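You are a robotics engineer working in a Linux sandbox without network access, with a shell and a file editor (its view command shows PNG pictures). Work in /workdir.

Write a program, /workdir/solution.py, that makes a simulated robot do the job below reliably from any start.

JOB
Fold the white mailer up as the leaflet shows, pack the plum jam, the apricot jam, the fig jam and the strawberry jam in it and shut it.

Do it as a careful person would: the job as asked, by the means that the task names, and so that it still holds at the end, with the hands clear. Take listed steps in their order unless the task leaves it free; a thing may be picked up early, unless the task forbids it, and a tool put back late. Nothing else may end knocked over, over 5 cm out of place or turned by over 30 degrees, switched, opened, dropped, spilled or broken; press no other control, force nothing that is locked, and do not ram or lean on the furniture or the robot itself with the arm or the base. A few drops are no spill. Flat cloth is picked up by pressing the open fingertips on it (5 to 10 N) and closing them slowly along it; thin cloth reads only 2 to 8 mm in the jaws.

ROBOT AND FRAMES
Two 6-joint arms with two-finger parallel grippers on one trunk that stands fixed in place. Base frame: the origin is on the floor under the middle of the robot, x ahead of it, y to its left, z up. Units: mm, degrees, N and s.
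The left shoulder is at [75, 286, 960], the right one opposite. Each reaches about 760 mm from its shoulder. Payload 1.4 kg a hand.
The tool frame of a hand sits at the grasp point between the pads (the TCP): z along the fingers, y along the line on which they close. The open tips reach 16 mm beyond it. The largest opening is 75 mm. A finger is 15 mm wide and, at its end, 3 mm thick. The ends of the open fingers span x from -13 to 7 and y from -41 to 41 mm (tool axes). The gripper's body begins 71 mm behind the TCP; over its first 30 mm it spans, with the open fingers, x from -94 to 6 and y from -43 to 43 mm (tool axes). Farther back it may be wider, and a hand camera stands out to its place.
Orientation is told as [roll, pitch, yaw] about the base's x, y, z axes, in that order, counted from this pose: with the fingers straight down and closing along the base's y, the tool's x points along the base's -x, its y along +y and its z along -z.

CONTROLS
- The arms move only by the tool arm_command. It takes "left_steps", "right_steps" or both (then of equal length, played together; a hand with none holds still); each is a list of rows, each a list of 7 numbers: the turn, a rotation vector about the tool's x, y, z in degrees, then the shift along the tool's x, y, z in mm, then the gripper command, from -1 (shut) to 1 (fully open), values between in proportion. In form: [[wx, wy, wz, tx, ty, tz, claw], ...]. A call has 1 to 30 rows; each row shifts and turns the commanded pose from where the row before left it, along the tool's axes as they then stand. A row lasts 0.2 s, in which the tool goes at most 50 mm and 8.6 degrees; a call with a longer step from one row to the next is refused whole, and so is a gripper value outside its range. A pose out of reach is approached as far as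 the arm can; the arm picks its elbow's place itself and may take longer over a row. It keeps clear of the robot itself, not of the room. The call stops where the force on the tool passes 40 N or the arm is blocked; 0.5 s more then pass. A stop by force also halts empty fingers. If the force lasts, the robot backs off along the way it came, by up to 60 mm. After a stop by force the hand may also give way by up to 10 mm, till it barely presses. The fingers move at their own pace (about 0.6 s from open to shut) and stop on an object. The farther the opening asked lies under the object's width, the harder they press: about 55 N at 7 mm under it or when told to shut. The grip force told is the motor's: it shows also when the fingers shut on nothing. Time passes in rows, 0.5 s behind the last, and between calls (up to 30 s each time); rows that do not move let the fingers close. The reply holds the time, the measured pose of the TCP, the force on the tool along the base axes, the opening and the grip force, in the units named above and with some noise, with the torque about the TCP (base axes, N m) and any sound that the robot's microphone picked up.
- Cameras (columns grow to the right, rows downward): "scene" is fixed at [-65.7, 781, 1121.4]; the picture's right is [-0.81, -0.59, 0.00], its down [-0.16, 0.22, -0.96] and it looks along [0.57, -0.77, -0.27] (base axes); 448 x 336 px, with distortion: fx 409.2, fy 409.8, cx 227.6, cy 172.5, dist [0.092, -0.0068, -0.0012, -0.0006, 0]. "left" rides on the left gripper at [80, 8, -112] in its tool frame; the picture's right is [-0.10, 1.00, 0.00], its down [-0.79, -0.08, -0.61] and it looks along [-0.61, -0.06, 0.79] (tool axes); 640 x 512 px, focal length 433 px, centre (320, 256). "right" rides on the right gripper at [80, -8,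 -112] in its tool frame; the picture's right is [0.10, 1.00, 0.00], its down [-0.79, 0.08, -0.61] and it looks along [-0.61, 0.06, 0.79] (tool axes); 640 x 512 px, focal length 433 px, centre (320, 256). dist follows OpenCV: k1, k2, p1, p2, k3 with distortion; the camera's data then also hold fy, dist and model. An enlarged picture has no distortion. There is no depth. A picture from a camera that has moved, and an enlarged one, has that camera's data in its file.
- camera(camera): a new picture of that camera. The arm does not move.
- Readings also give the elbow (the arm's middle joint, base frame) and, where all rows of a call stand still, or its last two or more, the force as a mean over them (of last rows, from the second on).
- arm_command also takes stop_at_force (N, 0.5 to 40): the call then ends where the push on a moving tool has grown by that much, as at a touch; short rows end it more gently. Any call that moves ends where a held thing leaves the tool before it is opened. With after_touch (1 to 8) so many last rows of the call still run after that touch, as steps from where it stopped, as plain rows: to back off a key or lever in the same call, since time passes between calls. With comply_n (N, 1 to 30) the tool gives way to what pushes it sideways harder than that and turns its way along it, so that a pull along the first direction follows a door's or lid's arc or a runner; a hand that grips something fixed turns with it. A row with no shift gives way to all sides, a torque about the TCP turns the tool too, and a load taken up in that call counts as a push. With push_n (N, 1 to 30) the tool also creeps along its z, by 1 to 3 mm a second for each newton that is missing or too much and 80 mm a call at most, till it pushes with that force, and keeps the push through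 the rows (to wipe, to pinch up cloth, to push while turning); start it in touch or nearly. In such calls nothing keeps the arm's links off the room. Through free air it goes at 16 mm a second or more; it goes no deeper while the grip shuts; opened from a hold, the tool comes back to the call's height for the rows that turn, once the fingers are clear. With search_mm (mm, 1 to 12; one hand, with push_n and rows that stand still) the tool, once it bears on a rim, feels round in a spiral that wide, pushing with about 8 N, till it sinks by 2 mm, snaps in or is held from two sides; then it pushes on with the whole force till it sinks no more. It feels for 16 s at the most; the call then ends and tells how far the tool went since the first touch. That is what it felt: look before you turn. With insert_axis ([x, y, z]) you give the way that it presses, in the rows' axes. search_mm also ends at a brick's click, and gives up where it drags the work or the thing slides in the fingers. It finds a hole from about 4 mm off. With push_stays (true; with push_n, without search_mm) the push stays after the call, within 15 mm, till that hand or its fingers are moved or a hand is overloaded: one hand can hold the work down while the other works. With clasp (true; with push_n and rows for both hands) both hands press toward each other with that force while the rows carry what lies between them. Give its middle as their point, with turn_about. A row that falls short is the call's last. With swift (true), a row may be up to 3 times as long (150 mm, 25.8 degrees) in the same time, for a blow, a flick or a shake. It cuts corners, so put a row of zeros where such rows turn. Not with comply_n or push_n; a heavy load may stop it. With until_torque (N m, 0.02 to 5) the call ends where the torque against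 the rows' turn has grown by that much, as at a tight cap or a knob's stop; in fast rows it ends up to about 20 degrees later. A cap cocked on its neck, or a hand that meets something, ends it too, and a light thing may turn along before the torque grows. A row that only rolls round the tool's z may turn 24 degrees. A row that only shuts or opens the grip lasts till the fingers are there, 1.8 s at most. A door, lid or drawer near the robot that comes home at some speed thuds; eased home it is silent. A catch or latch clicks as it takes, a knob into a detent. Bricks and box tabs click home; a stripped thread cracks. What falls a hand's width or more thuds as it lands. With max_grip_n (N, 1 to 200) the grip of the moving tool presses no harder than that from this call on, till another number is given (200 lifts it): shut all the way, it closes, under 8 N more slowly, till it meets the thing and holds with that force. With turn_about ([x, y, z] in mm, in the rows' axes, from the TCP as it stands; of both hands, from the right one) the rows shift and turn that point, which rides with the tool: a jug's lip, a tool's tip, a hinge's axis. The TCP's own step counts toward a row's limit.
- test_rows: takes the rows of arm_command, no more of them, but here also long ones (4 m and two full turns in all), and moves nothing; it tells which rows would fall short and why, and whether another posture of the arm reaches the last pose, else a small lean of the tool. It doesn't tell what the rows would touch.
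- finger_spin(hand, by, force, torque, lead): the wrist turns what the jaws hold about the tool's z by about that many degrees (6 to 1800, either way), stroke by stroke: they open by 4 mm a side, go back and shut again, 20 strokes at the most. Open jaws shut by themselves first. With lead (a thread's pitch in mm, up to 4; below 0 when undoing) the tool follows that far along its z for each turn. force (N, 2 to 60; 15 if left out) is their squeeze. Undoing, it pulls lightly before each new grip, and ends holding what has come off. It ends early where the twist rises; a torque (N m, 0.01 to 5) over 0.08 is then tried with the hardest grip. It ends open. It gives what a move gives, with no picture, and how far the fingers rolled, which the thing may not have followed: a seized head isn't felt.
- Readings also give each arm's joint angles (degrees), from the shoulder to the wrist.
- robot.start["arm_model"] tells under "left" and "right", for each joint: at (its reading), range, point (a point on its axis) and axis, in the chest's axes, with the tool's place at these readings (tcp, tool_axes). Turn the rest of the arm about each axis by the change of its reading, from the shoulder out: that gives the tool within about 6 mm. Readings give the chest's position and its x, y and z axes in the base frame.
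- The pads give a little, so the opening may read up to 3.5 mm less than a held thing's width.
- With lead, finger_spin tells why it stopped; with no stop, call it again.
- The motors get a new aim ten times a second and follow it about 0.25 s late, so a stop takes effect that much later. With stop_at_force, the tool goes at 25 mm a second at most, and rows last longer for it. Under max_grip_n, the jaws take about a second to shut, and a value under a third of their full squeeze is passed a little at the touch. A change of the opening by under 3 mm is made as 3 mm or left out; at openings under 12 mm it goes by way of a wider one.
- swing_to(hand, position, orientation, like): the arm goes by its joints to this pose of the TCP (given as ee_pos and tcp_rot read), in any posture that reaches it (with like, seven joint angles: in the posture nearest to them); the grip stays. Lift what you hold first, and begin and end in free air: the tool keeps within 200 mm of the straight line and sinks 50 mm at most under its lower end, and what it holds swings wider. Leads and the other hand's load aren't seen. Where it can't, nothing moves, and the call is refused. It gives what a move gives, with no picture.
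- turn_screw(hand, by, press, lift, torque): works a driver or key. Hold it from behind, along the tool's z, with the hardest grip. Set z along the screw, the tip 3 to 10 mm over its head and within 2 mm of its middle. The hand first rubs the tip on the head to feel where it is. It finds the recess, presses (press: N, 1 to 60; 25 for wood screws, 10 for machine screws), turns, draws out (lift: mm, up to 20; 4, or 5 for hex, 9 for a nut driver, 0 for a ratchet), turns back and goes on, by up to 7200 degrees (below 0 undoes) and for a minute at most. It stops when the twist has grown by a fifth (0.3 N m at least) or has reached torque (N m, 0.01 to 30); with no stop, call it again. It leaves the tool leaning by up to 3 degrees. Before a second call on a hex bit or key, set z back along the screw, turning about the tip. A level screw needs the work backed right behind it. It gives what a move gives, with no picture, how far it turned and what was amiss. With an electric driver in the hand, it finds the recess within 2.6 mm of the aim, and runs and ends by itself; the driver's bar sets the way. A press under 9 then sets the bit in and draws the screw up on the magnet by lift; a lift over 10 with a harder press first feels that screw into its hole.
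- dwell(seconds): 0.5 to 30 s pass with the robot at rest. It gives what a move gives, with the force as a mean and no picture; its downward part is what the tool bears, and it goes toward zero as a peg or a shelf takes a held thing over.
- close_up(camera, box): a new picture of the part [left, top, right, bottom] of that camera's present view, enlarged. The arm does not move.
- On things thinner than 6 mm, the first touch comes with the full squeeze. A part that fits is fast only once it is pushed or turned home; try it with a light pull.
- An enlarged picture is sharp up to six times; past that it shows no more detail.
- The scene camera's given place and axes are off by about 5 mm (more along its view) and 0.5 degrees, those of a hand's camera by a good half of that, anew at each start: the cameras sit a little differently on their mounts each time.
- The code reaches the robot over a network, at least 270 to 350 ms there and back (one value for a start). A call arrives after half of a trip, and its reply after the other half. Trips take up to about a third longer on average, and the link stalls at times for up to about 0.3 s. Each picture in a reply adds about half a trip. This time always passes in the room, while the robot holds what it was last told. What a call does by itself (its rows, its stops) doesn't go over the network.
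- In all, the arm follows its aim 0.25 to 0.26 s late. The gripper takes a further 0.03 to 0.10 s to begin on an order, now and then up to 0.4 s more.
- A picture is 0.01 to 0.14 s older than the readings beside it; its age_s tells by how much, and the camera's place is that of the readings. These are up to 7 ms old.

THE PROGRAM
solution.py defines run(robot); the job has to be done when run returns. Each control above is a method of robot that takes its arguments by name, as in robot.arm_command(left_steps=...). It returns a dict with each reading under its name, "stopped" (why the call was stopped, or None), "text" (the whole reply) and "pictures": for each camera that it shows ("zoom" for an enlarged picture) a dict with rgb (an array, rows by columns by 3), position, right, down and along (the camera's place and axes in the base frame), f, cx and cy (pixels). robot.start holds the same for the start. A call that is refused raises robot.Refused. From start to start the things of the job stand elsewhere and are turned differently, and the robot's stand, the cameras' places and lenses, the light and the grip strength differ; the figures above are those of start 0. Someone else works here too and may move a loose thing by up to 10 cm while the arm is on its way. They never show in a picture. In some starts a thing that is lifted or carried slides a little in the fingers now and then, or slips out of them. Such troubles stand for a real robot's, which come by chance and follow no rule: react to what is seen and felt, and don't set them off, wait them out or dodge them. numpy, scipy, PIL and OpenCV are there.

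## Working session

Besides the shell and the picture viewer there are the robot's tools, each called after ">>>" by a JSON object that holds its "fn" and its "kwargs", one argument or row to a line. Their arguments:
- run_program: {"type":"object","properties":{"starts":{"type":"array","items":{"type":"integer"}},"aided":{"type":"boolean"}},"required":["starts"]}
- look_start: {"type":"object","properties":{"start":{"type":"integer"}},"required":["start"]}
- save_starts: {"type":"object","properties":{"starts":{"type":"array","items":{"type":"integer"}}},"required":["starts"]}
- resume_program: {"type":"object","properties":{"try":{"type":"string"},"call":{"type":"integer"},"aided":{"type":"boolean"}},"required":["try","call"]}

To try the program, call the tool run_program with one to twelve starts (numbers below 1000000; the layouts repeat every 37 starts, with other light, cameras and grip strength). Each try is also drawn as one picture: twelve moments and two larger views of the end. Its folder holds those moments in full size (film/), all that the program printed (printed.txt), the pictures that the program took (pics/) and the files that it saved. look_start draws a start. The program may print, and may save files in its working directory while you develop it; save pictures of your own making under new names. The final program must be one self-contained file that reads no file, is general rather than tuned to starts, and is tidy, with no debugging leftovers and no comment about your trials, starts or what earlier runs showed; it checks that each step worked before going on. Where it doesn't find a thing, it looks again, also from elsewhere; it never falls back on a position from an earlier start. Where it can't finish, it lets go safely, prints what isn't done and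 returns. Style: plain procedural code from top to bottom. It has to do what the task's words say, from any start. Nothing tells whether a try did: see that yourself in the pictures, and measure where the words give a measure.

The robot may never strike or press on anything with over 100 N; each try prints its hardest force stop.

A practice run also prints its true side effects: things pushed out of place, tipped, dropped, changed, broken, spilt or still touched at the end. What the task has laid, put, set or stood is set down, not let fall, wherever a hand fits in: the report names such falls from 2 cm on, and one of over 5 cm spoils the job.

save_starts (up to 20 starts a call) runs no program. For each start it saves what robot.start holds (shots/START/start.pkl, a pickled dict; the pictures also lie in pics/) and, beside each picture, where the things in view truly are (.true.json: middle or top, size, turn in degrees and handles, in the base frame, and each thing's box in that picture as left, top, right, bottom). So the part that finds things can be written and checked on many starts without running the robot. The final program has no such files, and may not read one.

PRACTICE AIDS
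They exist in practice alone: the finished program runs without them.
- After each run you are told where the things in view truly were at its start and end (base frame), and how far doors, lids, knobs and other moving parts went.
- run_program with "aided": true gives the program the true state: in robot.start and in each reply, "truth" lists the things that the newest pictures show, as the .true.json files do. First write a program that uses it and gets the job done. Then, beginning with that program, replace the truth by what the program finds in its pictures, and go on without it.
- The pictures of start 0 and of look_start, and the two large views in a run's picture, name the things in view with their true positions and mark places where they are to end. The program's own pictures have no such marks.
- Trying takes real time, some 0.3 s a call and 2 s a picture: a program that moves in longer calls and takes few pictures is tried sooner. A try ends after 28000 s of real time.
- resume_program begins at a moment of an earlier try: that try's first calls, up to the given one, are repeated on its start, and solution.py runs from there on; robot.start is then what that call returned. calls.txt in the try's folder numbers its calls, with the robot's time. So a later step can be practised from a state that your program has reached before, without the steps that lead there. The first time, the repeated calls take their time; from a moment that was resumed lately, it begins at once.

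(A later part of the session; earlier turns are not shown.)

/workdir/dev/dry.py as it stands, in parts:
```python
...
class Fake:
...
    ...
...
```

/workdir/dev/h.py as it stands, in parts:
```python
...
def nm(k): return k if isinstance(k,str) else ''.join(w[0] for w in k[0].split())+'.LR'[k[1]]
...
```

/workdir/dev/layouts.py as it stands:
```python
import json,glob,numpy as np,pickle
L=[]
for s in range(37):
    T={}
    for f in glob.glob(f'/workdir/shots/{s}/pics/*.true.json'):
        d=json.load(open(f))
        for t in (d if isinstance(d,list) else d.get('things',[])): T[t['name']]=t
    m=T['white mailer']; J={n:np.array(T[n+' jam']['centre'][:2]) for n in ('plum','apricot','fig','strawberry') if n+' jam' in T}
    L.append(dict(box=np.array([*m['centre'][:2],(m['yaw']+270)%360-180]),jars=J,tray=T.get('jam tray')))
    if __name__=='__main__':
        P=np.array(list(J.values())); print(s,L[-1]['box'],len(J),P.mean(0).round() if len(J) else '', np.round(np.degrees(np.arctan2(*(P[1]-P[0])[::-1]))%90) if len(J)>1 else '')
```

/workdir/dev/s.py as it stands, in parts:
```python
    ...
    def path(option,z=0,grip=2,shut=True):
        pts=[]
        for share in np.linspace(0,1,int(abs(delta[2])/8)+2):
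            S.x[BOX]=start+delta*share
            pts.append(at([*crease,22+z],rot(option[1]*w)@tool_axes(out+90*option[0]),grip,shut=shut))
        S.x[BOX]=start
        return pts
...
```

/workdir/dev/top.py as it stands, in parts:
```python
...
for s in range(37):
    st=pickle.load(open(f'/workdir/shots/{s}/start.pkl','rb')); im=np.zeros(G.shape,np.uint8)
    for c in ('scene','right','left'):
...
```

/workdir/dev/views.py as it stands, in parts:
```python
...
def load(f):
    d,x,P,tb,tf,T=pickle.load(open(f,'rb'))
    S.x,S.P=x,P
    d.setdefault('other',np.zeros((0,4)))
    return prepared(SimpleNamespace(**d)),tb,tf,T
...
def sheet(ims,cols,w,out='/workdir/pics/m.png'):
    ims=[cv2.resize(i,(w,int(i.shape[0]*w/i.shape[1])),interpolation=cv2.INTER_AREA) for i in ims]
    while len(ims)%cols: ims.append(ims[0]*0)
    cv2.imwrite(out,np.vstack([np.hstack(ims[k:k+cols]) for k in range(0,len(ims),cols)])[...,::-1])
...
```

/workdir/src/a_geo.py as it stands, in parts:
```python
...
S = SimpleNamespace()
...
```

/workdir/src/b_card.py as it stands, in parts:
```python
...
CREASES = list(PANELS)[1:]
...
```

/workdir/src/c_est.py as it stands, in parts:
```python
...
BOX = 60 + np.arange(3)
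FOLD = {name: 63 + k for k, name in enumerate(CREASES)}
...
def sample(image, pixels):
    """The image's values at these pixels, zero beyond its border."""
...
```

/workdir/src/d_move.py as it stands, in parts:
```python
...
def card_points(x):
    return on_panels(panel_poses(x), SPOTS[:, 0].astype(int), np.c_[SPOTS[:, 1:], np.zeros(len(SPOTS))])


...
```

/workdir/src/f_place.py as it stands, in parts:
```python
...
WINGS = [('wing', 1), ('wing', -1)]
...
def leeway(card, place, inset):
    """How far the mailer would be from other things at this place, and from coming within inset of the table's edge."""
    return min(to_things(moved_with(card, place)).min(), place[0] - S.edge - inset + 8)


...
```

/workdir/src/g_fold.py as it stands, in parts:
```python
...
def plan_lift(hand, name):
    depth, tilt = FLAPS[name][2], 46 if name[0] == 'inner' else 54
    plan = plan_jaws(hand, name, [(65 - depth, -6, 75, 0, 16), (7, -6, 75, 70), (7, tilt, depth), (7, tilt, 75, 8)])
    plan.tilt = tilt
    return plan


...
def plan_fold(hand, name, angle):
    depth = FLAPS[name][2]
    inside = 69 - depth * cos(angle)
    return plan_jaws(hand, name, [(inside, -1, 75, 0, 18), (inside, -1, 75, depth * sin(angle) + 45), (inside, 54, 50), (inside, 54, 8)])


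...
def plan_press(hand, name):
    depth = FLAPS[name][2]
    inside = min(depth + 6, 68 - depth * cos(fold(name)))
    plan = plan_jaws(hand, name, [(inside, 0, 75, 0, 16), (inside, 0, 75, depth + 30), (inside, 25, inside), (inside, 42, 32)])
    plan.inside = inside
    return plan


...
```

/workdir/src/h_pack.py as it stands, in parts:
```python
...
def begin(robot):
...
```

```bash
    plan.name = name
    return plan


def fold_ear(plan):
    hand, P = plan.hand, plan.point

    def swept(angle, grip, force=0.0, low=0.0, radius=33):
        return P(3 * cos(angle) - radius * sin(angle), radius * cos(angle) + 2 * sin(angle), grip, low, (-force * cos(angle), -force * sin(angle)))

    approach(hand, lambda: P(-30, 60, 54, up=70))
    behind = max(52 * sin(-fold(plan.name)), 0) + 14
    doubt(FOLD[plan.name], 40)
    move(hand, [P(behind, 60, 15, 1, up=70), P(behind, 55, 15, 1, up=20), P(behind, 26, 15, 1)], 15)
    move(hand, [P(8, 32, 20, 1, (-3, 0))] + [swept(angle, grip, 3, 1, 35) for angle, grip in ((15, 28), (30, 36), (45, 44))], 10)
    move(hand, [swept(angle, grip, 3 + angle / 40, low) for angle, grip, low in ((60, 50, 0.6), (75, 54, 0.25), (90, 54, 0))], 10)
    move(hand, [swept(angle, grip, 3 + angle / 30) for angle, grip in ((105, 51), (120, 45), (133, 38))], 8)
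    move(hand, [P(-20, -22, 25, 0, (0, -5)), P(-14, -22, 17, 0, (0, -3)), P(-9, -22, 11, 0, (0, -2))], 6, 3)
    move(hand, [P(-22, -22, 36), swept(120, 50), swept(90, 54), swept(65, 54, radius=36), P(-30, 60, 54, up=20), P(-30, 60, 54, up=70)], 10, 2)
    check(hand, {plan.name: 92})


def wall_point(s, slant, v, z, grip, lean=0, force=(0, 0), u=36, finger=-1):
    """A way point at a side wall with the jaws across it, told for the fingertip nearer the middle; the hand comes from the front."""
    return at([u, s * v, z], rot([-s * lean, 0, 0]) @ tool_axes(0, 0, slant), grip, finger * s, [0, s * force[0], force[1]])


def palm_point(s, z, grip, u=36, press=0):
    """The jaws astride the rolled side wall, so slanted that the palm between them bears on its top."""
    point = wall_point(s, 50, 89 - grip, z, grip, 0, (0, -press), u)
    point.off = np.array([6, 0, -66.0])
    return point


def plan_roll(hand):
    s = SIDE[hand]
    keys = [(230, 5, 0, 15), (195, 25, 0, 30), (150, 80, 0, 45), (92, 100, 0, 45), (56, 80, 50, 40), (52, 52, 42, 18), (170, 110, 60, 30)]
    return easiest(hand, partial(wall_point, s), [(abs(slant - 25) / 5, slant) for slant in range(10, 41, 5)],
                   lambda P: [P(*key) for key in keys], further=lambda P: [palm_point(s, 16, 10), palm_point(s, 100, 36, -30)])


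def roll_over(plan):
    """Swings the outer wall up and rolls the inner wall over the ears, till the jaws are astride both."""
    hand, P, outer = plan.hand, plan.point, ('outer', SIDE[plan.hand])
    approach(hand, lambda: P(170, 110, 60, 30))
    start = fold(outer)
    doubt([FOLD[name, SIDE[hand]] for name in ('outer', 'top', 'inner')], 35)
    if start < 20:
        move(hand, [P(230, 50, 0, 15), P(230, 12, 0, 15), P(230, 5, 0, 15)], 15, 2)
        move(hand, [P(212, 5, 0, 20), P(206, 6, 0, 22)], 8)
        arc = [P(88.2 + radius * cos(angle), radius * sin(angle), 0, lean, (-sin(angle), cos(angle))) for angle, radius, lean in (
            (8, 114, 26), (14, 110, 32), (22, 104, 38), (30, 100, 45), (45, 100, 45), (60, 100, 45), (75, 100, 45), (88, 100, 45))]
        move(hand, arc[:3], 8)
        move(hand, arc[3:] + [P(70, 90, 40, 45, (-2, -1))], 10, 0)
    else:
        move(hand, [P(175, 60, 75, 48, finger=1), P(160, 30, 75, 48, finger=1)], 15)
        move(hand, [P(90.2 + 45 * cos(angle), 45 * sin(angle) - 2, 75, 48, finger=1) for angle in np.linspace(max(start - 12, 25), 88, 6)], 10)
    move(hand, [P(*key) for key in ((56, 80, 50, 40, (-2, -2)), (50, 68, 48, 30, (-2, -3)), (52, 52, 42, 18, (-2, -3)),
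                                    (60, 38, 33, 10, (-2, -2)), (70, 30, 21, 5, (-2, -1)))], 8)
    move(hand, [P(75, 24, 16), P(77, 24, 14)], 4, 2)


def latch(hand):
    """Pinches the rolled wall and presses on its top till the tabs click into the floor."""
    W, S.clicked = partial(palm_point, SIDE[hand]), False
    for u in (37, 43, 31, 37):
        move(hand, [W(26, 14, u)], 6, 2)
        set_jaws(hand, 9.5, rows=6)
        if squeeze(hand) > 12:
            set_jaws(hand, 14)
            set_jaws(hand, 10.5, rows=6)
        try:
            for press, wiggle in ((4, 0), (10, 0), (16, -3), (21, 3), (25, -3), (28, 3), (30, -3), (30, 3)):
                move(hand, [W(19, S.aim[hand].grip, u + wiggle, press)], 5, 2)
                if S.clicked or felt(hand) > 32:
                    break
        except Upset:
            pass
        set_jaws(hand, 14)
        if S.clicked:
            break
    move(hand, [W(22, 14, u), W(24, 20, 30), W(26, 30, 30), W(45, 36, 15), W(100, 36, -30)], 10)


def plan_wall_grip(hand, worker):
    """Plans how a hand holds the mailer by the finished side wall, tilted a little to keep the other side down."""
    def point(slant, back, grip, shut=False):
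        result = wall_point(SIDE[hand], slant, 85, 26 + back * cos(slant), grip, -1.5, (0, -4 * shut), 25 - back * sin(slant), 0)
        result.shut = shut
        return result

    return easiest(hand, point, [(abs(slant - 42) / 5, slant) for slant in range(22, 51, 4)], lambda P: [P(90, 36)], worker, lambda P: [P(0, 10)])


def grip_wall(plan):
    hand, P = plan.hand, plan.point
    approach(hand, lambda: P(90, 36))
    move(hand, [P(0, 36)], 12)
    move(hand, [P(0, 9, True)], 12, 5, 25)
    if not 5 < gap(hand) < 14:
        raise Upset('the jaws missed the side wall')
    S.holding[hand] = S.aim[hand]


def plan_side(hand):
    plans = [plan_roll(hand), plan_ear(hand, 'front'), plan_ear(hand, 'back')]
    plan = SimpleNamespace(score=min(plan.score for plan in plans), bulk=np.vstack([plan.bulk for plan in plans]))
    if hand == 'left':
        return with_holder(plan, plan_wall_grip('right', plan.bulk))
    options = [(abs(lean - 25) / 8 + abs(yaw) / 10, ((0, v), flip + yaw, yaw - 90, lean))
               for v in (62, 50) for flip in (90, -90) for yaw in (0, -15, 15, -30, 30) for lean in (5, 15, 25, 35, 42)]
    return with_holder(plan, plan_hold('left', options, 50, 22, plan.bulk))


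def close_side(hand, _):
    """Folds the two ears of the hand's own side in and locks the side wall over them, while the other hand holds the mailer."""
    s, other = SIDE[hand], OTHER[hand]
    holder = placed_for((390, 150, 10) if s > 0 else (390, 195, 0), lambda: plan_side(hand)).holder
    (grip_wall if s > 0 else hold_down)(holder)
    for _ in range(5):
        walls = [wall for wall in ('front', 'back') if fold((wall + ' ear', s)) < 84]
        if not walls or fold(('outer', s)) > 20:
            break
        fold_ear(plan_ear(hand, walls[0]))
    else:
        raise Upset('an ear does not stay in')
    roll_over(plan_roll(hand))
    latch(hand)
    for name, sprung in (('top', 37), ('inner', 75)):
        expect(FOLD[name, s], 90 if S.clicked else sprung, 2)
    for name in ('front', 'back', ('front ear', s), ('back ear', s)) if S.clicked else ():
        expect(FOLD[name], 90, 0.5)
    expect(FOLD['outer', s], 90 if S.clicked else 45, 25)
    park(hand)
    if s > 0:
        S.holding.pop(other)
        move(other, [holder.point(0, 36)] * 3 + [holder.point(90, 36)], 12, 1, 200)
    else:
        let_go(other)
    check(other, {('outer', s): fold(('outer', s))})
    if fold(('outer', s)) > 82:
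        for name in ('front', 'back', *((part, s) for part in ('front ear', 'back ear', 'outer', 'top', 'inner'))):
            expect(FOLD[name], 90, 0)
            S.locked.add(name)


def fold_up():
    crease_flaps()
    raise_flap('front', 64, (360, 185, 62))
    until(lambda: fold('front') > 81, raise_front_wall, 'the front wall does not stay up')
    until(lambda: fold('back') > 74, raise_back_wall, 'the back wall does not stay up')
    for hand in ('right', 'left'):
        until(lambda: ('outer', SIDE[hand]) in S.locked, partial(close_side, hand), f'the {hand} side wall is not locked')


E
cat > src/h_pack.py <<'E'
# ---------------------------------------------------------------- packing

SEATS = [(29, 32), (29, -32), (-22, 32), (-22, -32)]


def jar_point(place, R, grip, shut=False, press=0):
    """A way point with the pads round a jar whose lid is at this place."""
    return aim((np.asarray(place) - 15 * UP - R @ [-3, 0, 8], R), grip, [0, 0, -press], shut=shut)


def seat_point(slant, seat, z, grip=44, shut=True, press=0):
    """The jar over its seat in the mailer; on its way down it keeps off the back wall."""
    u = seat[0] - 12 * (seat[0] > 0 and z > 15)
    return jar_point(world([u, seat[1], CARD + 46 + z]), box_frame(S.x)[1] @ tool_axes(0, 0, slant), grip, shut, press)


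def plan_packing():
    seats = easiest('right', seat_point, [(abs(slant - 22) / 4, slant) for slant in range(14, 35, 4)],
                    lambda P: [P(seat, z) for seat in SEATS for z in (0, 80)])
    return SimpleNamespace(score=min(seats.score, plan_lid().score + 5))


def plan_jar(jar, seat):
    def point(option, z, grip, shut=False, press=0):
        azimuth = outward('right', jar) + option[1]
        return jar_point([*jar, JAR_TOP + z], tool_axes(azimuth, azimuth, option[0]), grip, shut, press)

    options = [(abs(slant - 22) / 4 + abs(yaw) / 15, (slant, yaw)) for slant in range(14, 47, 4) for yaw in (0, -20, 20, -40, 40)]
    return easiest('right', point, options, lambda P: [P(0, 62), P(80, 62)], further=lambda P: [seat_point(P.args[0][0], seat, z) for z in (0, 80)])


def holds_jar():
    return 38 < gap('right') < 50


def set_down(point):
    """Lowers the jar by point(height) till something bears it, and opens the jaws."""
    move('right', [point(14)], 12, 2)
    free = S.reading['right_contact_force'][2]
    for z in (10, 7, 4, 1, -1.5, -4, -6.5):
        move('right', [point(z)], 4, 2)
        if S.reading['right_contact_force'][2] > free + 7:
            break
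    S.carrying = False
    move('right', [point(z + 1, 54, False)], 15, 2, 200)
    move('right', [point(14, 54, False), point(75, 54, False)], 15, 2)


def pack_jar(_):
    """Takes the farthest jar and stands it on the next free seat, the back row first."""
    if len(S.jars) + S.packed < 4:
        find_jars(4 - S.packed)
    S.jars.sort(key=lambda jar: np.linalg.norm(jar - [60, -300]))
    jar, seat = S.jars.pop().copy(), SEATS[S.packed]
    plan = plan_jar(jar, seat)
    P, over_seat = plan.point, partial(seat_point, plan.option[0], seat)
    park('left')
    go('right', P(60, 75), rest=2)
    lids = lids_in(look('right'), jar, 25, 0.75)
    if not lids:
        raise Upset('the jar is no longer there')
    jar[:] = lids[0]
    move('right', [P(45, 62), P(0, 62)], 15, 1, 200)
    move('right', [P(0, 44, True)], 15, 3, 35)
    if not holds_jar():
        raise Upset('the jaws missed the jar')
    S.carrying = True
    try:
        move('right', [P(80, 44, True)], 15, 0)
        approach('right', lambda: over_seat(80))
        if not holds_jar():
            raise Upset('the jar has slipped out')
        move('right', [over_seat(70), over_seat(16)], 12, 0)
        set_down(over_seat)
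    except Upset:
        if S.carrying and holds_jar():
            move('right', [shifted(S.aim['right'], UP * max(P(80, 44).p[2] - S.aim['right'].p[2], 0))], 15)
            go('right', P(80, 44, True))
            set_down(lambda z, grip=44, shut=True: P(z, grip, shut))
        raise
    finally:
        S.carrying = False
    if not lids_in(look('right'), world([*seat, 0]), 18):
        raise Upset('the jar does not stand on its seat')
    S.packed += 1


def pack():
    until(lambda: S.ready, lambda _: setattr(S, 'ready', placed_for((400, 100, 52), plan_packing, 105)), 'the mailer cannot be brought within reach')
    until(lambda: S.packed == 4, pack_jar, 'not all the jars are in the mailer', 10)


# ---------------------------------------------------------------- shutting

def square_wing(s, _):
    """Bends a wing that has come to lean outward back to upright, so that it will go inside the side wall."""
    name = ('wing', s)
    start = fold(name)
    peak = start + 16 + (91 - start) / 0.6

    def point(option, angle, **more):
        return wing_point(option, s, {name: angle}, **more)

    options = [(abs(slant) / 6, (flip, slant)) for flip in (0, 180) for slant in range(-36, 37, 6)]
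    plan = max((easiest(hand, point, options, lambda P: [P(start, out=90, grip=40), P(start), P(peak), P(90, out=90, grip=40)]) for hand in SIDE),
               key=lambda plan: plan.score)
    hand, P = plan.hand, plan.point
    approach(hand, lambda: P(start, out=90, grip=40))
    move(hand, [P(start, grip=40)], 15)
    move(hand, [P(start, shut=True)], 10, 3, 200)
    doubt(FOLD[name], 25)
    move(hand, [P(angle, shut=True) for angle in [*np.linspace(start, peak, 6), peak, peak, (peak + 90) / 2, 90]], 10)
    move(hand, [P(90, grip=40)] * 2 + [P(90, out=90, grip=40)], 12, 2)
    check(hand, {name: 90})


def lid_point(option, angle, radius, tilt, force=0, out=0, ahead=0, tuck=None):
    """A way point with one fingertip on the lid, which stands at this angle to the level; 180 is shut.

    With tuck, the other fingertip is on the tuck flap and holds it at that angle.
    """
    flip, slant, v = option

    def along(direction):
        return np.array([cos(direction), 0, sin(direction)])

    hinge, grip = np.array([57.5, v, 64.5]), 75
    tip = hinge + radius * along(angle) + (1.4 + out) * along(angle - 90) + ahead * along(270 - tilt)
    if tuck is not None:
        span = hinge + 110.5 * along(angle) + 29 * along(tuck) + 1.4 * along(tuck - 90) - tip
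        tilt, grip = np.degrees(np.arctan2(span[2], -span[0])), np.linalg.norm(span)
    return at(tip, rot([0, tilt, 0]) @ rot([slant, 0, 0]) @ tool_axes(90 * flip), grip, -flip, force * along(angle + 90))


def plan_lid():
    start = 90 + fold('lid')
    options = [(abs(slant) / 5 + abs(v) / 20, (flip, slant, v)) for flip in (1, -1) for slant in range(-40, 41, 8) for v in (-20, 0, 20)]
    return easiest('left', lid_point, options, lambda P: [P(start, 122, 40, ahead=-60), P(start, 122, 40, ahead=24), P(180, 95, -8, out=70)],
                   further=lambda P: [P(50, 112, 40, ahead=24), P(90, 80, 25), P(125, 72, 5), P(152, 72, 0, tuck=266), P(180, 95, -8)])


def shut_lid(_):
    """Hooks the lid, swings it over, guides the tuck flap in behind the front wall and presses the lid home."""
    P, start = plan_lid().point, 90 + fold('lid')
    if start < 50:
        approach('left', lambda: P(start, 122, 40, ahead=-60))
        move('left', [P(start, 124, 40, ahead=24), P(start, 112, 40, ahead=24)], 15)
        move('left', [P(angle, 112, 40, 1.5, ahead=24) for angle in np.linspace(start, 50, 5)], 12)
    else:
        approach('left', lambda: P(start, 80, np.interp(start, [60, 90, 132], [38, 25, -4]), out=12, ahead=-80))
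    doubt(FOLD['lid'], 50)
    stages = ((60, 88, 38), (75, 86, 32), (90, 82, 25), (105, 78, 16), (120, 74, 6), (132, 72, -4))
    move('left', [P(*stage, 2) for stage in stages[:-1] if stage[0] > start - 15] + [P(*stages[-1], 2)], 11)
    move('left', [P(136, 72, 0, 2, tuck=255), P(142, 72, 0, 2, tuck=262)], 6, 3)
    move('left', [P(150, 72, 0, 2, tuck=266), P(158, 72, 0, 2, tuck=267)], 6, 2)
    move('left', [P(160, 74, -15, 3), P(168, 85, -10, 4), P(175, 92, -8, 6)], 8, 2)
    move('left', [P(181, 95, -8, 12)], 8, 3)
    move('left', [P(180, 95, -8, out=10), P(180, 95, -8, out=70)], 10, 4)
    expect(FOLD['lid'], 85, 35)
    survey('left', ['lid'])


def shut():
    for name in [*WINGS, 'tuck']:
        doubt(FOLD[name], 8)
    until(lambda: max(map(spread, WINGS)) < 5, lambda _: survey('left', WINGS), 'the lid cannot be made out')
    for s in (1, -1):
        until(lambda: fold(('wing', s)) > 84, partial(square_wing, s), 'a wing of the lid leans outward')
    until(lambda: fold('lid') > 86, shut_lid, 'the lid does not stay shut')


# ---------------------------------------------------------------- the job

def begin(robot):
    S.robot, S.reading = robot, robot.start
    begin_estimate()
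    S.joints, S.way = {hand: read_joints(hand) for hand in SIDE}, {hand: np.zeros(6) for hand in SIDE}
    S.aim = {hand: aim(true_pose(hand), 75) for hand in SIDE}
    S.command, S.reckoned, S.holding, S.locked = {}, {}, {}, set()
    S.edge, S.far, S.tray, S.jars = 140, 2000, None, []
    S.packed, S.carrying, S.clicked, S.ready = 0, False, False, False
    for hand in SIDE:
        forget_aim(hand)


def look_round():
    """Finds the blank, the table's edge and the jars, and learns the errors of the arms on the way."""
    park('right')
    find_blank()
    S.edge = find_table_edge(calibrate('left'))
    S.far = max(card_points(S.x)[:, 0].max() + 25, S.edge + 445)
    calibrate('right')
    find_jars(4)
    S.tray = tray_under(S.jars)


def run(robot):
    begin(robot)
    steps = [(look_round, 'finding the things'), (fold_up, 'folding the mailer up'), (pack, 'packing the jars'), (shut, 'shutting the lid')]
    try:
        while steps:
            steps[0][0]()
            steps.pop(0)
    except (Upset, Unfinished, robot.Refused) as trouble:
        print(f'Stopped because {trouble}. Not done: ' + ', '.join(what for _, what in steps) + '.')
    clear_hands()
E
cat > dev/h.py <<'E'


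# ---- dev harness
import pickle, time, traceback
np.set_printoptions(precision=1,suppress=True,linewidth=220)
LOG=open('log.txt','w')
D=SimpleNamespace(n=0,T={},fresh=set(),verbose=True)
def say(*a): print(*a,file=LOG,flush=True)
SHORT={'front wall':'front','back wall':'back','lid':'lid','tuck flap':'tuck'}
for _n,_s in (('left',1),('right',-1)):
    for _a,_b in (('outer wall','outer'),('wall top','top'),('inner wall','inner'),('front ear','front ear'),('back ear','back ear'),('lid wing','wing')): SHORT[f'{_n} {_a}']=(_b,_s)
LONG={v:'white mailer '+k for k,v in SHORT.items()}
def nm(k): return k if isinstance(k,str) else ''.join(w[0] for w in k[0].split())+'.LR'[k[1]]
def tfolds(): return {SHORT[n[13:]]:t['now'] for n,t in D.T.items() if 'now' in t and n[13:] in SHORT}
def tbox():
    m=D.T.get('white mailer')
    return None if m is None else np.array([*m['centre'][:2],m['yaw']+90])
def tstate():
    m=D.T.get('white mailer')
    if m is None: return ''
    return ' '.join(f'{nm(k)}={v:.0f}' for k,v in tfolds().items() if abs(v)>1.5 and LONG[k] in D.fresh and k not in getattr(S,'locked',()))+f" B{tbox()}"+(f" tilt{m['tilt']} z{m['centre'][2]}" if m['tilt'] else '')
def local(p):
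    o,A=box_frame(S.x); return (p-o)@A
class Spy:
    def __init__(s,r): s.r=r; s.Refused=getattr(r,'Refused',Exception); s.start=r.start; s.eat(r.start)
    def eat(s,r):
        if 'truth' in r: D.fresh={t['name'] for t in r['truth']}
        for t in r.get('truth',[]): D.T[t['name']]=t
    def __getattr__(s,k):
        def f(**a):
            try: r=getattr(s.r,k)(**a)
            except s.Refused as e: say('   !! refused',k,str(e)[:200]); raise
            D.n+=1; s.eat(r)
            for l in r['text'].split('\n'):
                if k=='arm_command' and l.strip() and not l.startswith(('left_','right_','chest','clock')) and 'joints allow' not in l and 'stops so far' not in l and ('held thing' not in l or S.carrying): say('   !!',D.n,l[:150],*([r['left_contact_force'],r['right_contact_force']] if 'limit' in l else []))
            return r
        return f
def st(tag='',*hands):
    o=[]
    for h in hands:
        p,R=true_pose(h); A=box_frame(S.x)[1]
        o+=[h[0],local(p+TIP*R[:,2]).round(),'F',(np.array(S.reading[h+'_contact_force'])@A).round(),'g',gap(h),round(squeeze(h))]
    say('  .',D.n,tag,*o,tstate())
def snap(size=110,at=(0,0,50)):
    print('snap',file=open('snaps.txt','a')); p=D.scene
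    d=world(at)-p['position']; u=p['cx']+p['f']*(d@p['right'])/(d@p['along']); v=p['cy']+p['f']*(d@p['down'])/(d@p['along'])
    h=size*p['f']/(d@p['along'])
    S.robot.close_up(camera='scene',box=[int(max(0,u-h*4/3)),int(max(0,v-h)),int(min(448,u+h*4/3)),int(min(336,v+h))])
def checkpoint(name):
    pickle.dump(({k:v for k,v in vars(S).items() if k not in('robot','ready')},vars(D)),open(f'cp_{name}.pkl','wb'))
def resume(robot,tr,name):
    a,b=pickle.load(open(f'/workdir/runs/{tr}/cp_{name}.pkl','rb'))
    S.ready=False; vars(S).update(a); vars(D).update(b); S.robot=Spy(robot)
def _wrap(name,before=None,after=None):
    f=globals()[name]
    def g(*a,**k):
        if before: before(*a,**k)
        r=f(*a,**k)
        if after: after(r,*a,**k)
        return r
    globals()[name]=g
def _desc(a):
    if isinstance(a,SimpleNamespace): return f"{a.hand[0]} {a.score:.0f} {np.round(a.option,0).tolist() if not any(isinstance(o,tuple) for o in np.atleast_1d(np.array(a.option,object))) else [o if isinstance(o,tuple) else round(o) for o in a.option]}"
    return nm(a) if isinstance(a,tuple) and isinstance(a[0],str) else str(a)
def _title(n):
    def f(*a,**k):
        if not S.holding and not S.carrying: checkpoint(D.n)
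        say(f"== {D.n} t{S.reading.get('clock',0):.0f}",n,*map(_desc,a),S.x[BOX].round())
    return f
for _n in 'drag lift_flap fold_flap press_flap hold_down grip_wall raise_front_wall raise_back_wall fold_ear roll_over latch close_side pack_jar square_wing shut_lid recover find_jars fold_up pack shut'.split(): _wrap(_n,_title(_n))
def _looked(v,hand):
    if v is not None: pickle.dump((dict(vars(v),tones=None,clear=None),S.x,S.P,tbox(),tfolds(),D.T),open(f'v{D.n:03d}.pkl','wb'))
_wrap('look',None,_looked)
_wrap('fit_view',None,lambda r,*a,**k: D.shares.append(round(float(r),2)))
def _bf0(v,*a): D.shares=[]; D.l0=local(true_pose(v.hand)[0]); D.unsure=[n for n in CREASES if spread(n)>3]
def _bf1(r,v,*a):
    T=tfolds(); say('  fit',D.n,v.hand[0],D.shares,'' if r else 'FAILED','moved',(local(true_pose(v.hand)[0])-D.l0).round(),*(['off',(S.x[BOX]-tbox()).round()] if tbox() is not None else []),
        *[f"{nm(n)}={fold(n):.0f}~{spread(n):.0f}/{T.get(n,np.nan):.0f}{'' if LONG[n] in D.fresh else '?'}"+('WRONG' if LONG[n] in D.fresh and spread(n)<5 and abs(T[n]-fold(n))>6 else '') for n in CREASES if n in D.unsure or (LONG[n] in D.fresh and abs(T.get(n,0)-fold(n))>6 and n not in S.locked)])
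_wrap('best_fit',_bf0,_bf1)
_wrap('drive',None,lambda r,ways,*a,**k: st('',*[h for h in ways if S.aim[h].p[2]<TABLE+130 or S.carrying]) if any(S.aim[h].p[2]<TABLE+130 for h in ways) or S.carrying else None)
_wrap('set_jaws',None,lambda r,h,*a,**k: st('jaws',h))
_wrap('lids_in',None,lambda r,*a,**k: say('  lids',D.n,*[l.round() for l in r],'true',*[np.array(t['centre']) for n,t in D.T.items() if n.endswith(' jam') and 'goal' not in n and n in D.fresh]))
_wrap('find_table_edge',None,lambda r,*a: say('  edge',r))
_wrap('best_place',None,lambda r,*a: say('  place',r[0],round(r[1],1)))
def _ups(s,*a): Exception.__init__(s,*a); say('   !! UPSET',D.n,*a,'in',[f.name for f in traceback.extract_stack()[-8:-1] if f.name not in('g','<lambda>')])
Upset.__init__=_ups
Unfinished.__init__=lambda s,*a:(Exception.__init__(s,*a),say('   !! UNFINISHED',D.n,*a))[0]
_run=run
def run(robot):
    D.scene={k:v for k,v in robot.start['pictures']['scene'].items() if k!='rgb'}
    try: _run(Spy(robot))
    except Exception: say('   !! ERROR',traceback.format_exc()); raise
    say('== end',D.n,S.reading.get('clock'),tstate())
E
cat > dev/dry.py <<'E'
"""dry run on the layouts against a fake robot that goes where it is told"""
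import sys,os,time,numpy as np
sys.path.insert(0,'/workdir/dev')
from layouts import L
from scipy.spatial.transform import Rotation as Ro
src=open('/workdir/solution.py').read(); os.chdir('/tmp'); exec(src)
LOG=open('/dev/null','w') if not os.environ.get('V') else sys.stdout
st=checkpoint=lambda *a,**k: None
class Fake:
    Refused=KeyError
    def __init__(s):
        s.start=dict(text='',pictures=dict(scene={}),left_ee_pos=[266,68,984],right_ee_pos=[238,-486,983])
        for h in SIDE: s.start.update({h+'_tcp_rot':[0,0,0],h+'_finger_gap':75,h+'_contact_force':[0,0,0],h+'_ft_torque':[0,0,0],h+'_finger_force':8})
        s.t=0
    def arm_command(s,**k):
        s.t+=1.1+.2*max([len(v) for v in k.values() if isinstance(v,list)]+[0])
        r=dict(s.start,stopped=None,text='click',clock=s.t)
        for h in SIDE:
            a=S.aim[h]; r[h+'_ee_pos']=a.p; r[h+'_tcp_rot']=Ro.from_matrix(a.R@tool_axes(0)).as_euler('xyz',degrees=True); r[h+'_finger_gap']=a.grip
        return r
    swing_to=arm_command
look=lambda h: None
def see(v):
    for n,k in FOLD.items(): expect(k,fold(n),0)
    return True
lids_in=lambda v,m,*a: [np.array(m[:2],float)]
def look_round():
    l=L[K]; S.x[BOX]=l['box']; c=card_points(S.x)[:,0]; S.edge=EDGE.get(K,c.min()+float(os.environ.get('E',30))); S.far=max(c.max()+25,S.edge+445); S.jars=list(l['jars'].values()); S.tray=tray_under(S.jars)
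EDGE={0:212,21:348,26:232}
OUT=[]
def note(n):
    def f(*a,**k):
        p=[x for x in a if isinstance(x,SimpleNamespace)]
        if n=='drag': OUT.append('>'+','.join(f'{v:.0f}' for v in a[0]))
        elif n=='recover': OUT.append('RECOVER')
        elif p and p[0].score<5: OUT.append(f"{n[:6]}{p[0].hand[0]}{nm(a[1]) if len(a)>1 else ''}:{p[0].score:.0f}")
    return f
for n in 'drag lift_flap fold_flap press_flap hold_down grip_wall fold_ear roll_over recover'.split(): _wrap(n,note(n))
_wrap('plan_jar',None,lambda r,*a: r.score<5 and OUT.append(f'jar:{r.score:.0f}'))
_wrap('shut_lid',lambda *a: OUT.append(f'lid:{plan_lid().score:.0f}'),lambda *a: expect(FOLD['lid'],90,0))
def _dr(ways,step=30,*a,**k):
    W={h:between(S.aim[h],p,step) for h,p in ways.items()}
    for h,P in W.items():
        o=OTHER[h]
        for i,p in enumerate(P[::2]):
            b=bulks(h,[p]); ob=bulks(o,[W[o][min(2*i,len(W[o])-1)] if o in W else S.aim[o]])
            d=(cdist(b[:,:3],ob[:,:3])-b[:,3:]-ob[:,3]).min(); t=(to_things(b[:,:3])-b[:,3]).min()
            if d<34 or t<-3:
                OUT.append(f"[{[f.name for f in traceback.extract_stack() if f.name not in('g','<lambda>','_dr','move','stroke')][-1]} {h[0]} {'hands' if d<34 else 'thing'}]") if True else 0; break
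_wrap('drive',_dr)
for K in map(int,sys.argv[1:]):
    OUT.clear(); t=time.time(); f=Fake(); run(f)
    print(K,f'e{S.edge:.0f} f{S.far:.0f} t{f.t:.0f} cpu{time.time()-t:.0f}',*[o for i,o in enumerate(OUT) if i==0 or o!=OUT[i-1] or o[0]=='>'],flush=True)
E
dev/mk.sh && V=1 timeout 300 python3 dev/dry.py 35 2>&1 | cut -c1-200 | tail -70
```

```text
   !! 226 click
   !! 227 click
   !! 228 click
   !! 229 click
   !! 230 click
   !! 231 click
   !! 232 click
   !! 233 click
== 233 t808 pack_jar 2 [400. 100.  52.]
   !! 234 click
   !! 235 click
   !! 236 click
   !! 237 click
   !! 238 click
   !! 239 click
   !! 240 click
   !! 241 click
   !! 242 click
   !! 243 click
   !! 244 click
   !! 245 click
   !! 246 click
   !! 247 click
   !! 248 click
   !! 249 click
== 249 t846 pack_jar 3 [400. 100.  52.]
   !! 250 click
   !! 251 click
   !! 252 click
   !! 253 click
   !! 254 click
   !! 255 click
   !! 256 click
   !! 257 click
   !! 258 click
   !! 259 click
   !! 260 click
   !! 261 click
   !! 262 click
   !! 263 click
   !! 264 click
   !! 265 click
== 265 t883 shut [400. 100.  52.]
   !! 266 click
   !! 267 click
   !! 268 click
== 268 t895 square_wing 1 0 [400. 100.  52.]
   !! 269 click
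   !! 270 click
   !! 271 click
   !! 272 click
   !! 273 click
   !! 274 click
   !! 275 click
   !! 276 click
== 276 t925 shut_lid 0 [400. 100.  52.]
   !! 277 click
   !! 278 click
   !! 279 click
   !! 280 click
   !! 281 click
   !! 282 click
   !! 283 click
   !! 284 click
   !! 285 click
   !! 286 click
   !! 287 click
   !! 288 click
== end 288 966.8000000000002 
35 e293 f738 t967 cpu18 >350,235,-3 >350,155,57 >385,200,8 >360,185,62 >390,160,22 >360,195,0 >400,100,52 lid:6
```

```bash
cd /workdir && V=1 timeout 300 python3 dev/dry.py 35 2>&1 | grep -E "==|place" | cut -c1-200 | head -50; (python3 dev/dry.py $(seq 0 18) > /tmp/d1.txt 2>&1 &) ; timeout 560 python3 dev/dry.py $(seq 19 36) > /tmp/d2.txt 2>&1; cat /tmp/d1.txt /tmp/d2.txt | cut -c1-330
```

```text
== 0 t0 fold_up [388. 149.   4.]
== 0 t0 lift_flap l 10 [-1, -25] wL 0 [388. 149.   4.]
== 8 t30 fold_flap l 9 [-1, -30] wL [388. 149.   4.]
== 13 t51 press_flap l 9 [-1, -30] wL [388. 149.   4.]
  place [350. 195.  12.] 10
== 17 t67 lift_flap l 8 [1, 35] wR 0 [388. 149.   4.]
  place [350. 235.  -3.] 10
== 22 t88 drag [350. 235.  -3.] [388. 149.   4.]
== 27 t103 fold_flap l 12 [1, 10] wR [350. 235.  -3.]
  place [350. 155.  57.] 10
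== 32 t124 drag [350. 155.  57.] [350. 235.  -3.]
== 37 t140 press_flap l 10 [1, -5] wR [350. 155.  57.]
  place [385. 200.   8.] 10
== 41 t158 drag [385. 200.   8.] [350. 155.  57.]
== 46 t174 lift_flap l 14 [-1, 0] iL 0 [385. 200.   8.]
== 51 t195 lift_flap l 13 [1, 5] iR 0 [385. 200.   8.]
  place [360. 185.  62.] 10
== 56 t217 drag [360. 185.  62.] [385. 200.   8.]
== 62 t236 lift_flap l 14 [-1, 0] tuck 0 [360. 185.  62.]
== 67 t260 fold_flap l 14 [-1, 0] tuck [360. 185.  62.]
== 72 t280 lift_flap l 14 [1, 0] front 0 [360. 185.  62.]
== 77 t304 fold_flap l 14 [1, 0] front [360. 185.  62.]
== 82 t323 raise_front_wall 0 [360. 185.  62.]
== 82 t323 hold_down l 11 [(85, 50), -70, -100, 10] [360. 185.  62.]
== 95 t368 raise_back_wall 0 [360. 185.  62.]
  place [390. 160.  22.] 10
== 95 t368 drag [390. 160.  22.] [360. 185.  62.]
== 102 t391 hold_down r 14 [(-23, 8), 0, 0, 30] [390. 160.  22.]
== 120 t460 close_side right 0 [390. 160.  22.]
  place [360. 195.   0.] 10
== 120 t460 drag [360. 195.   0.] [390. 160.  22.]
== 125 t475 hold_down l 14 [(0, 62), 90, -90, 25] [360. 195.   0.]
== 128 t488 fold_ear r 14 [-1, 0, 0, 44] [360. 195.   0.]
== 136 t515 fold_ear r 12 [-1, -10, 0, 44] [360. 195.   0.]
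== 143 t537 roll_over r 14 25 [360. 195.   0.]
== 150 t560 latch right [360. 195.   0.]
== 158 t587 close_side left 0 [360. 195.   0.]
== 158 t587 grip_wall r 11 26 [360. 195.   0.]
== 163 t607 fold_ear l 14 [1, 0, 0, 44] [360. 195.   0.]
== 170 t631 fold_ear l 10 [1, 15, 0, 44] [360. 195.   0.]
== 177 t652 roll_over l 12 25 [360. 195.   0.]
== 184 t676 latch left [360. 195.   0.]
== 191 t698 pack [360. 195.   0.]
  place [400. 100.  52.] 10
== 191 t698 drag [400. 100.  52.] [360. 195.   0.]
== 199 t727 pack_jar 0 [400. 100.  52.]
== 217 t773 pack_jar 1 [400. 100.  52.]
== 233 t808 pack_jar 2 [400. 100.  52.]
== 249 t846 pack_jar 3 [400. 100.  52.]
== 265 t883 shut [400. 100.  52.]
0 e212 f661 t974 cpu18 >320,195,12 >350,155,57 >355,200,8 >360,185,62 >390,160,22 >390,195,0 >400,100,52 lid:6
1 e225 f670 t969 cpu20 >350,155,57 >355,200,8 >360,185,62 >390,160,22 >390,195,0 >400,100,52 lid:6
2 e358 f803 t980 cpu20 >403,195,72 >403,200,8 >403,185,62 >403,160,22 >403,195,0 >403,150,10 >463,60,52 lid:5
3 e341 f786 t974 cpu21 >386,195,12 >386,115,57 >386,200,8 >386,185,62 >390,160,22 >390,195,0 >446,60,52 lid:6
4 e337 f782 t990 cpu23 >382,235,12 >382,195,57 >382,115,57 >385,200,8 >382,185,62 >390,160,22 >390,195,0 >442,60,52 lid:6
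Stopped because the right side wall is not locked. Not done: folding the mailer up, packing the jars, shutting the lid.
5 e360 f805 t754 cpu398 >405,195,72 >405,240,8 >405,185,62 >405,200,22 >405,235,0 fold_er:2 roll_or:4 RECOVER roll_or:4 RECOVER roll_or:4 RECOVER roll_or:4 RECOVER
6 e330 f775 t993 cpu16 lift_flfront:4 fold_flfront:0 >380,195,12 >380,195,57 >380,115,57 >385,200,8 >375,185,62 >390,160,22 >390,195,0 >435,100,52 lid:4
19 e205 f650 t921 cpu18 >350,195,12 >260,195,12 >390,160,22 >390,195,0 [fold_ear r thing] >400,100,52 lid:6
20 e346 f791 t972 cpu18 >391,195,72 >391,200,8 >391,185,62 >391,160,22 >391,195,0 >451,60,52 lid:6
21 e348 f793 t994 cpu24 >393,195,12 >393,195,12 >393,115,57 >393,200,8 >393,185,62 >423,160,22 >393,195,0 [fold_ear r thing] >453,60,52 lid:5
22 e338 f783 t990 cpu19 >383,235,12 >383,195,57 >383,115,57 >385,200,8 >383,185,62 >390,160,22 >390,195,0 >443,60,52 lid:6
23 e276 f721 t969 cpu18 >350,235,-3 >350,155,57 >385,200,8 >360,185,62 >390,160,22 >390,195,0 >400,100,52 lid:6
24 e239 f684 t954 cpu18 >350,155,57 >385,200,8 >360,185,62 >390,160,22 >390,195,0 >400,100,52 lid:6
25 e274 f719 t950 cpu21 >350,155,57 >385,200,8 >360,185,62 >390,160,22 >390,195,0 >400,100,52 lid:6
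26 e232 f677 t986 cpu23 >380,195,12 >350,75,57 >385,200,8 >360,185,62 >390,160,22 >390,195,0 >400,100,52 lid:6
```

```bash
cd /workdir && pkill -f dev/dry.py; cat > dev/edges.py <<'E'
import sys; sys.path.insert(0,'/workdir/dev')
from views import *
from layouts import L
ims=[];E={}
xs=np.arange(100,500,2.); x,y=np.meshgrid(xs,np.arange(560,-440,-4.)); G=np.dstack([x,y,x*0+770])
for s in range(37):
    st=pickle.load(open(f'/workdir/shots/{s}/start.pkl','rb')); p=st['pictures']['scene']
    d=G-p['position']; z=d@p['along']; a,b=d@p['right']/z,d@p['down']/z
    r=a*a+b*b; k=1+p['dist'][0]*r+p['dist'][1]*r*r; uv=np.dstack([p['cx']+p['f']*a*k,p['cy']+p['f']*b*k]); w=sample(p['rgb'],uv)
    l=np.log(w+12.); t=(l[...,0]-l[...,2]>.25)&(w[...,0]>150); off=(~t)&(w.max(2)>0)&(w.min(2)<130)
    v=(t*1.-off*.5).sum(0); e=xs[np.argmax(np.cumsum(v[::-1])[::-1])]; E[s]=int(e)
    im=w.copy(); cv2.line(im,(int(e-100)//2,0),(int(e-100)//2,400),(0,0,255),1); cv2.putText(im,str(s),(5,30),0,.9,(255,0,0),2); ims.append(im)
sheet(ims,13,130); print(E)
E
python3 dev/edges.py
```

```text
{0: 266, 1: 464, 2: 278, 3: 280, 4: 336, 5: 290, 6: 296, 7: 242, 8: 328, 9: 280, 10: 240, 11: 274, 12: 202, 13: 340, 14: 136, 15: 224, 16: 330, 17: 332, 18: 186, 19: 230, 20: 332, 21: 328, 22: 334, 23: 282, 24: 236, 25: 230, 26: 226, 27: 328, 28: 332, 29: 284, 30: 330, 31: 330, 32: 326, 33: 282, 34: 288, 35: 276, 36: 290}
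```

View /workdir/pics/m.png

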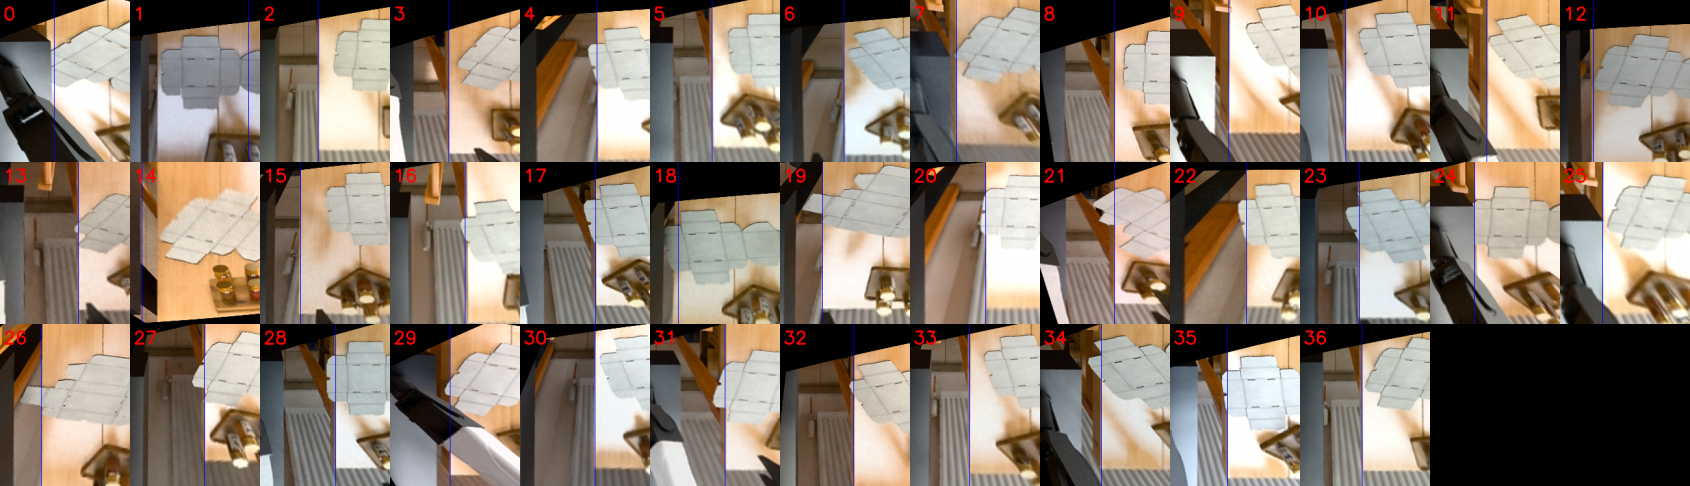

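```bash
cd /workdir && python3 - <<'E'
E={0: 230, 1: 180, 2: 278, 3: 280, 4: 336, 5: 290, 6: 296, 7: 242, 8: 328, 9: 280, 10: 240, 11: 274, 12: 180, 13: 340, 14: 180, 15: 224, 16: 330, 17: 332, 18: 186, 19: 230, 20: 332, 21: 328, 22: 334, 23: 282, 24: 236, 25: 230, 26: 226, 27: 328, 28: 332, 29: 284, 30: 330, 31: 330, 32: 326, 33: 282, 34: 288, 35: 276, 36: 290}
E={k:min((180,230,280,330),key=lambda e:abs(e-v))+6 for k,v in E.items()}
s=open('dev/dry.py').read().replace("EDGE={0:212,21:348,26:232}",f"EDGE={E}")
s=s.replace("for K in map(int,sys.argv[1:]):","for K in map(int,sys.argv[1:] if __name__=='__main__' else []):")
open('dev/dry.py','w').write(s)
E
cat > dev/map.py <<'E'
import sys; sys.path.insert(0,'/workdir/dev')
import dry; from dry import *
def setup(k,**f):
    dry.K=k; begin(Fake()); dry.look_round()
    for n in CREASES:
        if nm(n) in f: S.x[FOLD[n]]=f[nm(n)]
def table(fn,xs,ys,azs,inset=45):
    for az in azs:
        row=[]
        for x in xs:
            for y in ys:
                S.x[BOX]=x,y,az; row.append('  .' if leeway(card_points(S.x),S.x[BOX],inset)<0 else f'{fn():3.0f}')
            row.append('|')
        print(f'{az:4d}',*row)
E
python3 - <<'E'
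import sys; sys.path.insert(0,'/workdir/dev')
from map import *
setup(4,wL=78,wR=78); S.tray=None; S.jars=[]; S.edge=200
print('wings'); table(lambda: min(min(plan_lift('left',w).score,plan_fold('left',w,25).score,plan_press('left',w).score) for w in WINGS),(340,380),(120,160,200,240,280,320),range(-30,91,15))
print('inner'); table(lambda: min(plan_lift('left',('inner',s)).score for s in (1,-1)),(340,380),(120,160,200,240,280,320),range(-30,91,15))
setup(27,wL=90,wR=90,tuck=79,front=85,back=84,lid=-74,feL=-42,feR=-42,beL=-39,beR=-39,iL=20,iR=20)
print('right side 27'); table(lambda: plan_side('right').score,(360,385,410),(200,220,240,260,280,300),range(-60,31,15),20)
E
```

```text
wings
 -30   7   7   7   7   7   7 |   6   7   7   7   7   7 |
 -15   7   7   7   7   8   7 |   6   7   7   7   7   7 |
   0   6   7   7   7   9   9 |   6   6   7   7   7   7 |
  15   6   7   7   7   7   8 |   5   6   6   7   7   7 |
  30   6   6   7   7   7   7 |  -8   6   6   6   7   7 |
  45 -15   5   6   7   7   7 | -25 -13   6   6   6   7 |
  60   .   .   .   .   .   . | -25 -25 -18   2   6   6 |
  75   .   .   .   .   .   . | -25 -25 -25 -21  -2   3 |
  90   .   .   .   .   .   . | -25 -25 -25 -25 -22 -16 |
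inner
 -30  14  14  14  14  14  14 |  14  14  14  14  13  12 |
 -15  14  14  14  14  14  14 |  13  14  14  14  14  14 |
   0  12  13  14  14  14  14 |  12  12  14  14  14  14 |
  15  11  12  13  14  14  14 |   9  11  12  13  14  14 |
  30   9  12  12  13  14  14 |   1  11  11  12  12  13 |
  45 -25 -16 -16 -16 -16 -16 | -25 -25   9  12  11  12 |
  60   .   .   .   .   .   . | -25 -25 -25 -13 -13 -13 |
  75   .   .   .   .   .   . | -25 -25 -25 -25 -25 -25 |
  90   .   .   .   .   .   . | -25 -25 -25 -25 -25 -25 |
right side 27
 -60 -25 -25 -25 -25 -25 -25 | -25 -25 -25 -25 -25 -25 | -25 -25 -25 -25 -25 -25 |
 -45 -25 -25 -25 -25 -25 -25 | -25 -25 -25 -25 -25 -25 | -25 -25 -25 -25 -25 -25 |
 -30 -25 -25 -25 -25 -25 -25 | -25 -25 -25 -25 -25 -25 |   . -25 -25 -25 -25 -25 |
 -15  -1   1 -25 -25 -25 -25 |   .   1 -25 -25 -25 -25 |   .   .   . -25 -25 -25 |
   0   .   . -13 -17 -10 -25 |   .   . -21 -25 -25 -25 |   .   . -25 -25 -25 -25 |
  15   .   . -25 -25 -25 -25 |   .   . -25 -25 -25 -25 |   .   .   . -25 -25 -25 |
  30   .   .   . -25 -25 -25 |   .   . -25 -25 -25 -25 |   .   . -25 -25 -25 -25 |
```

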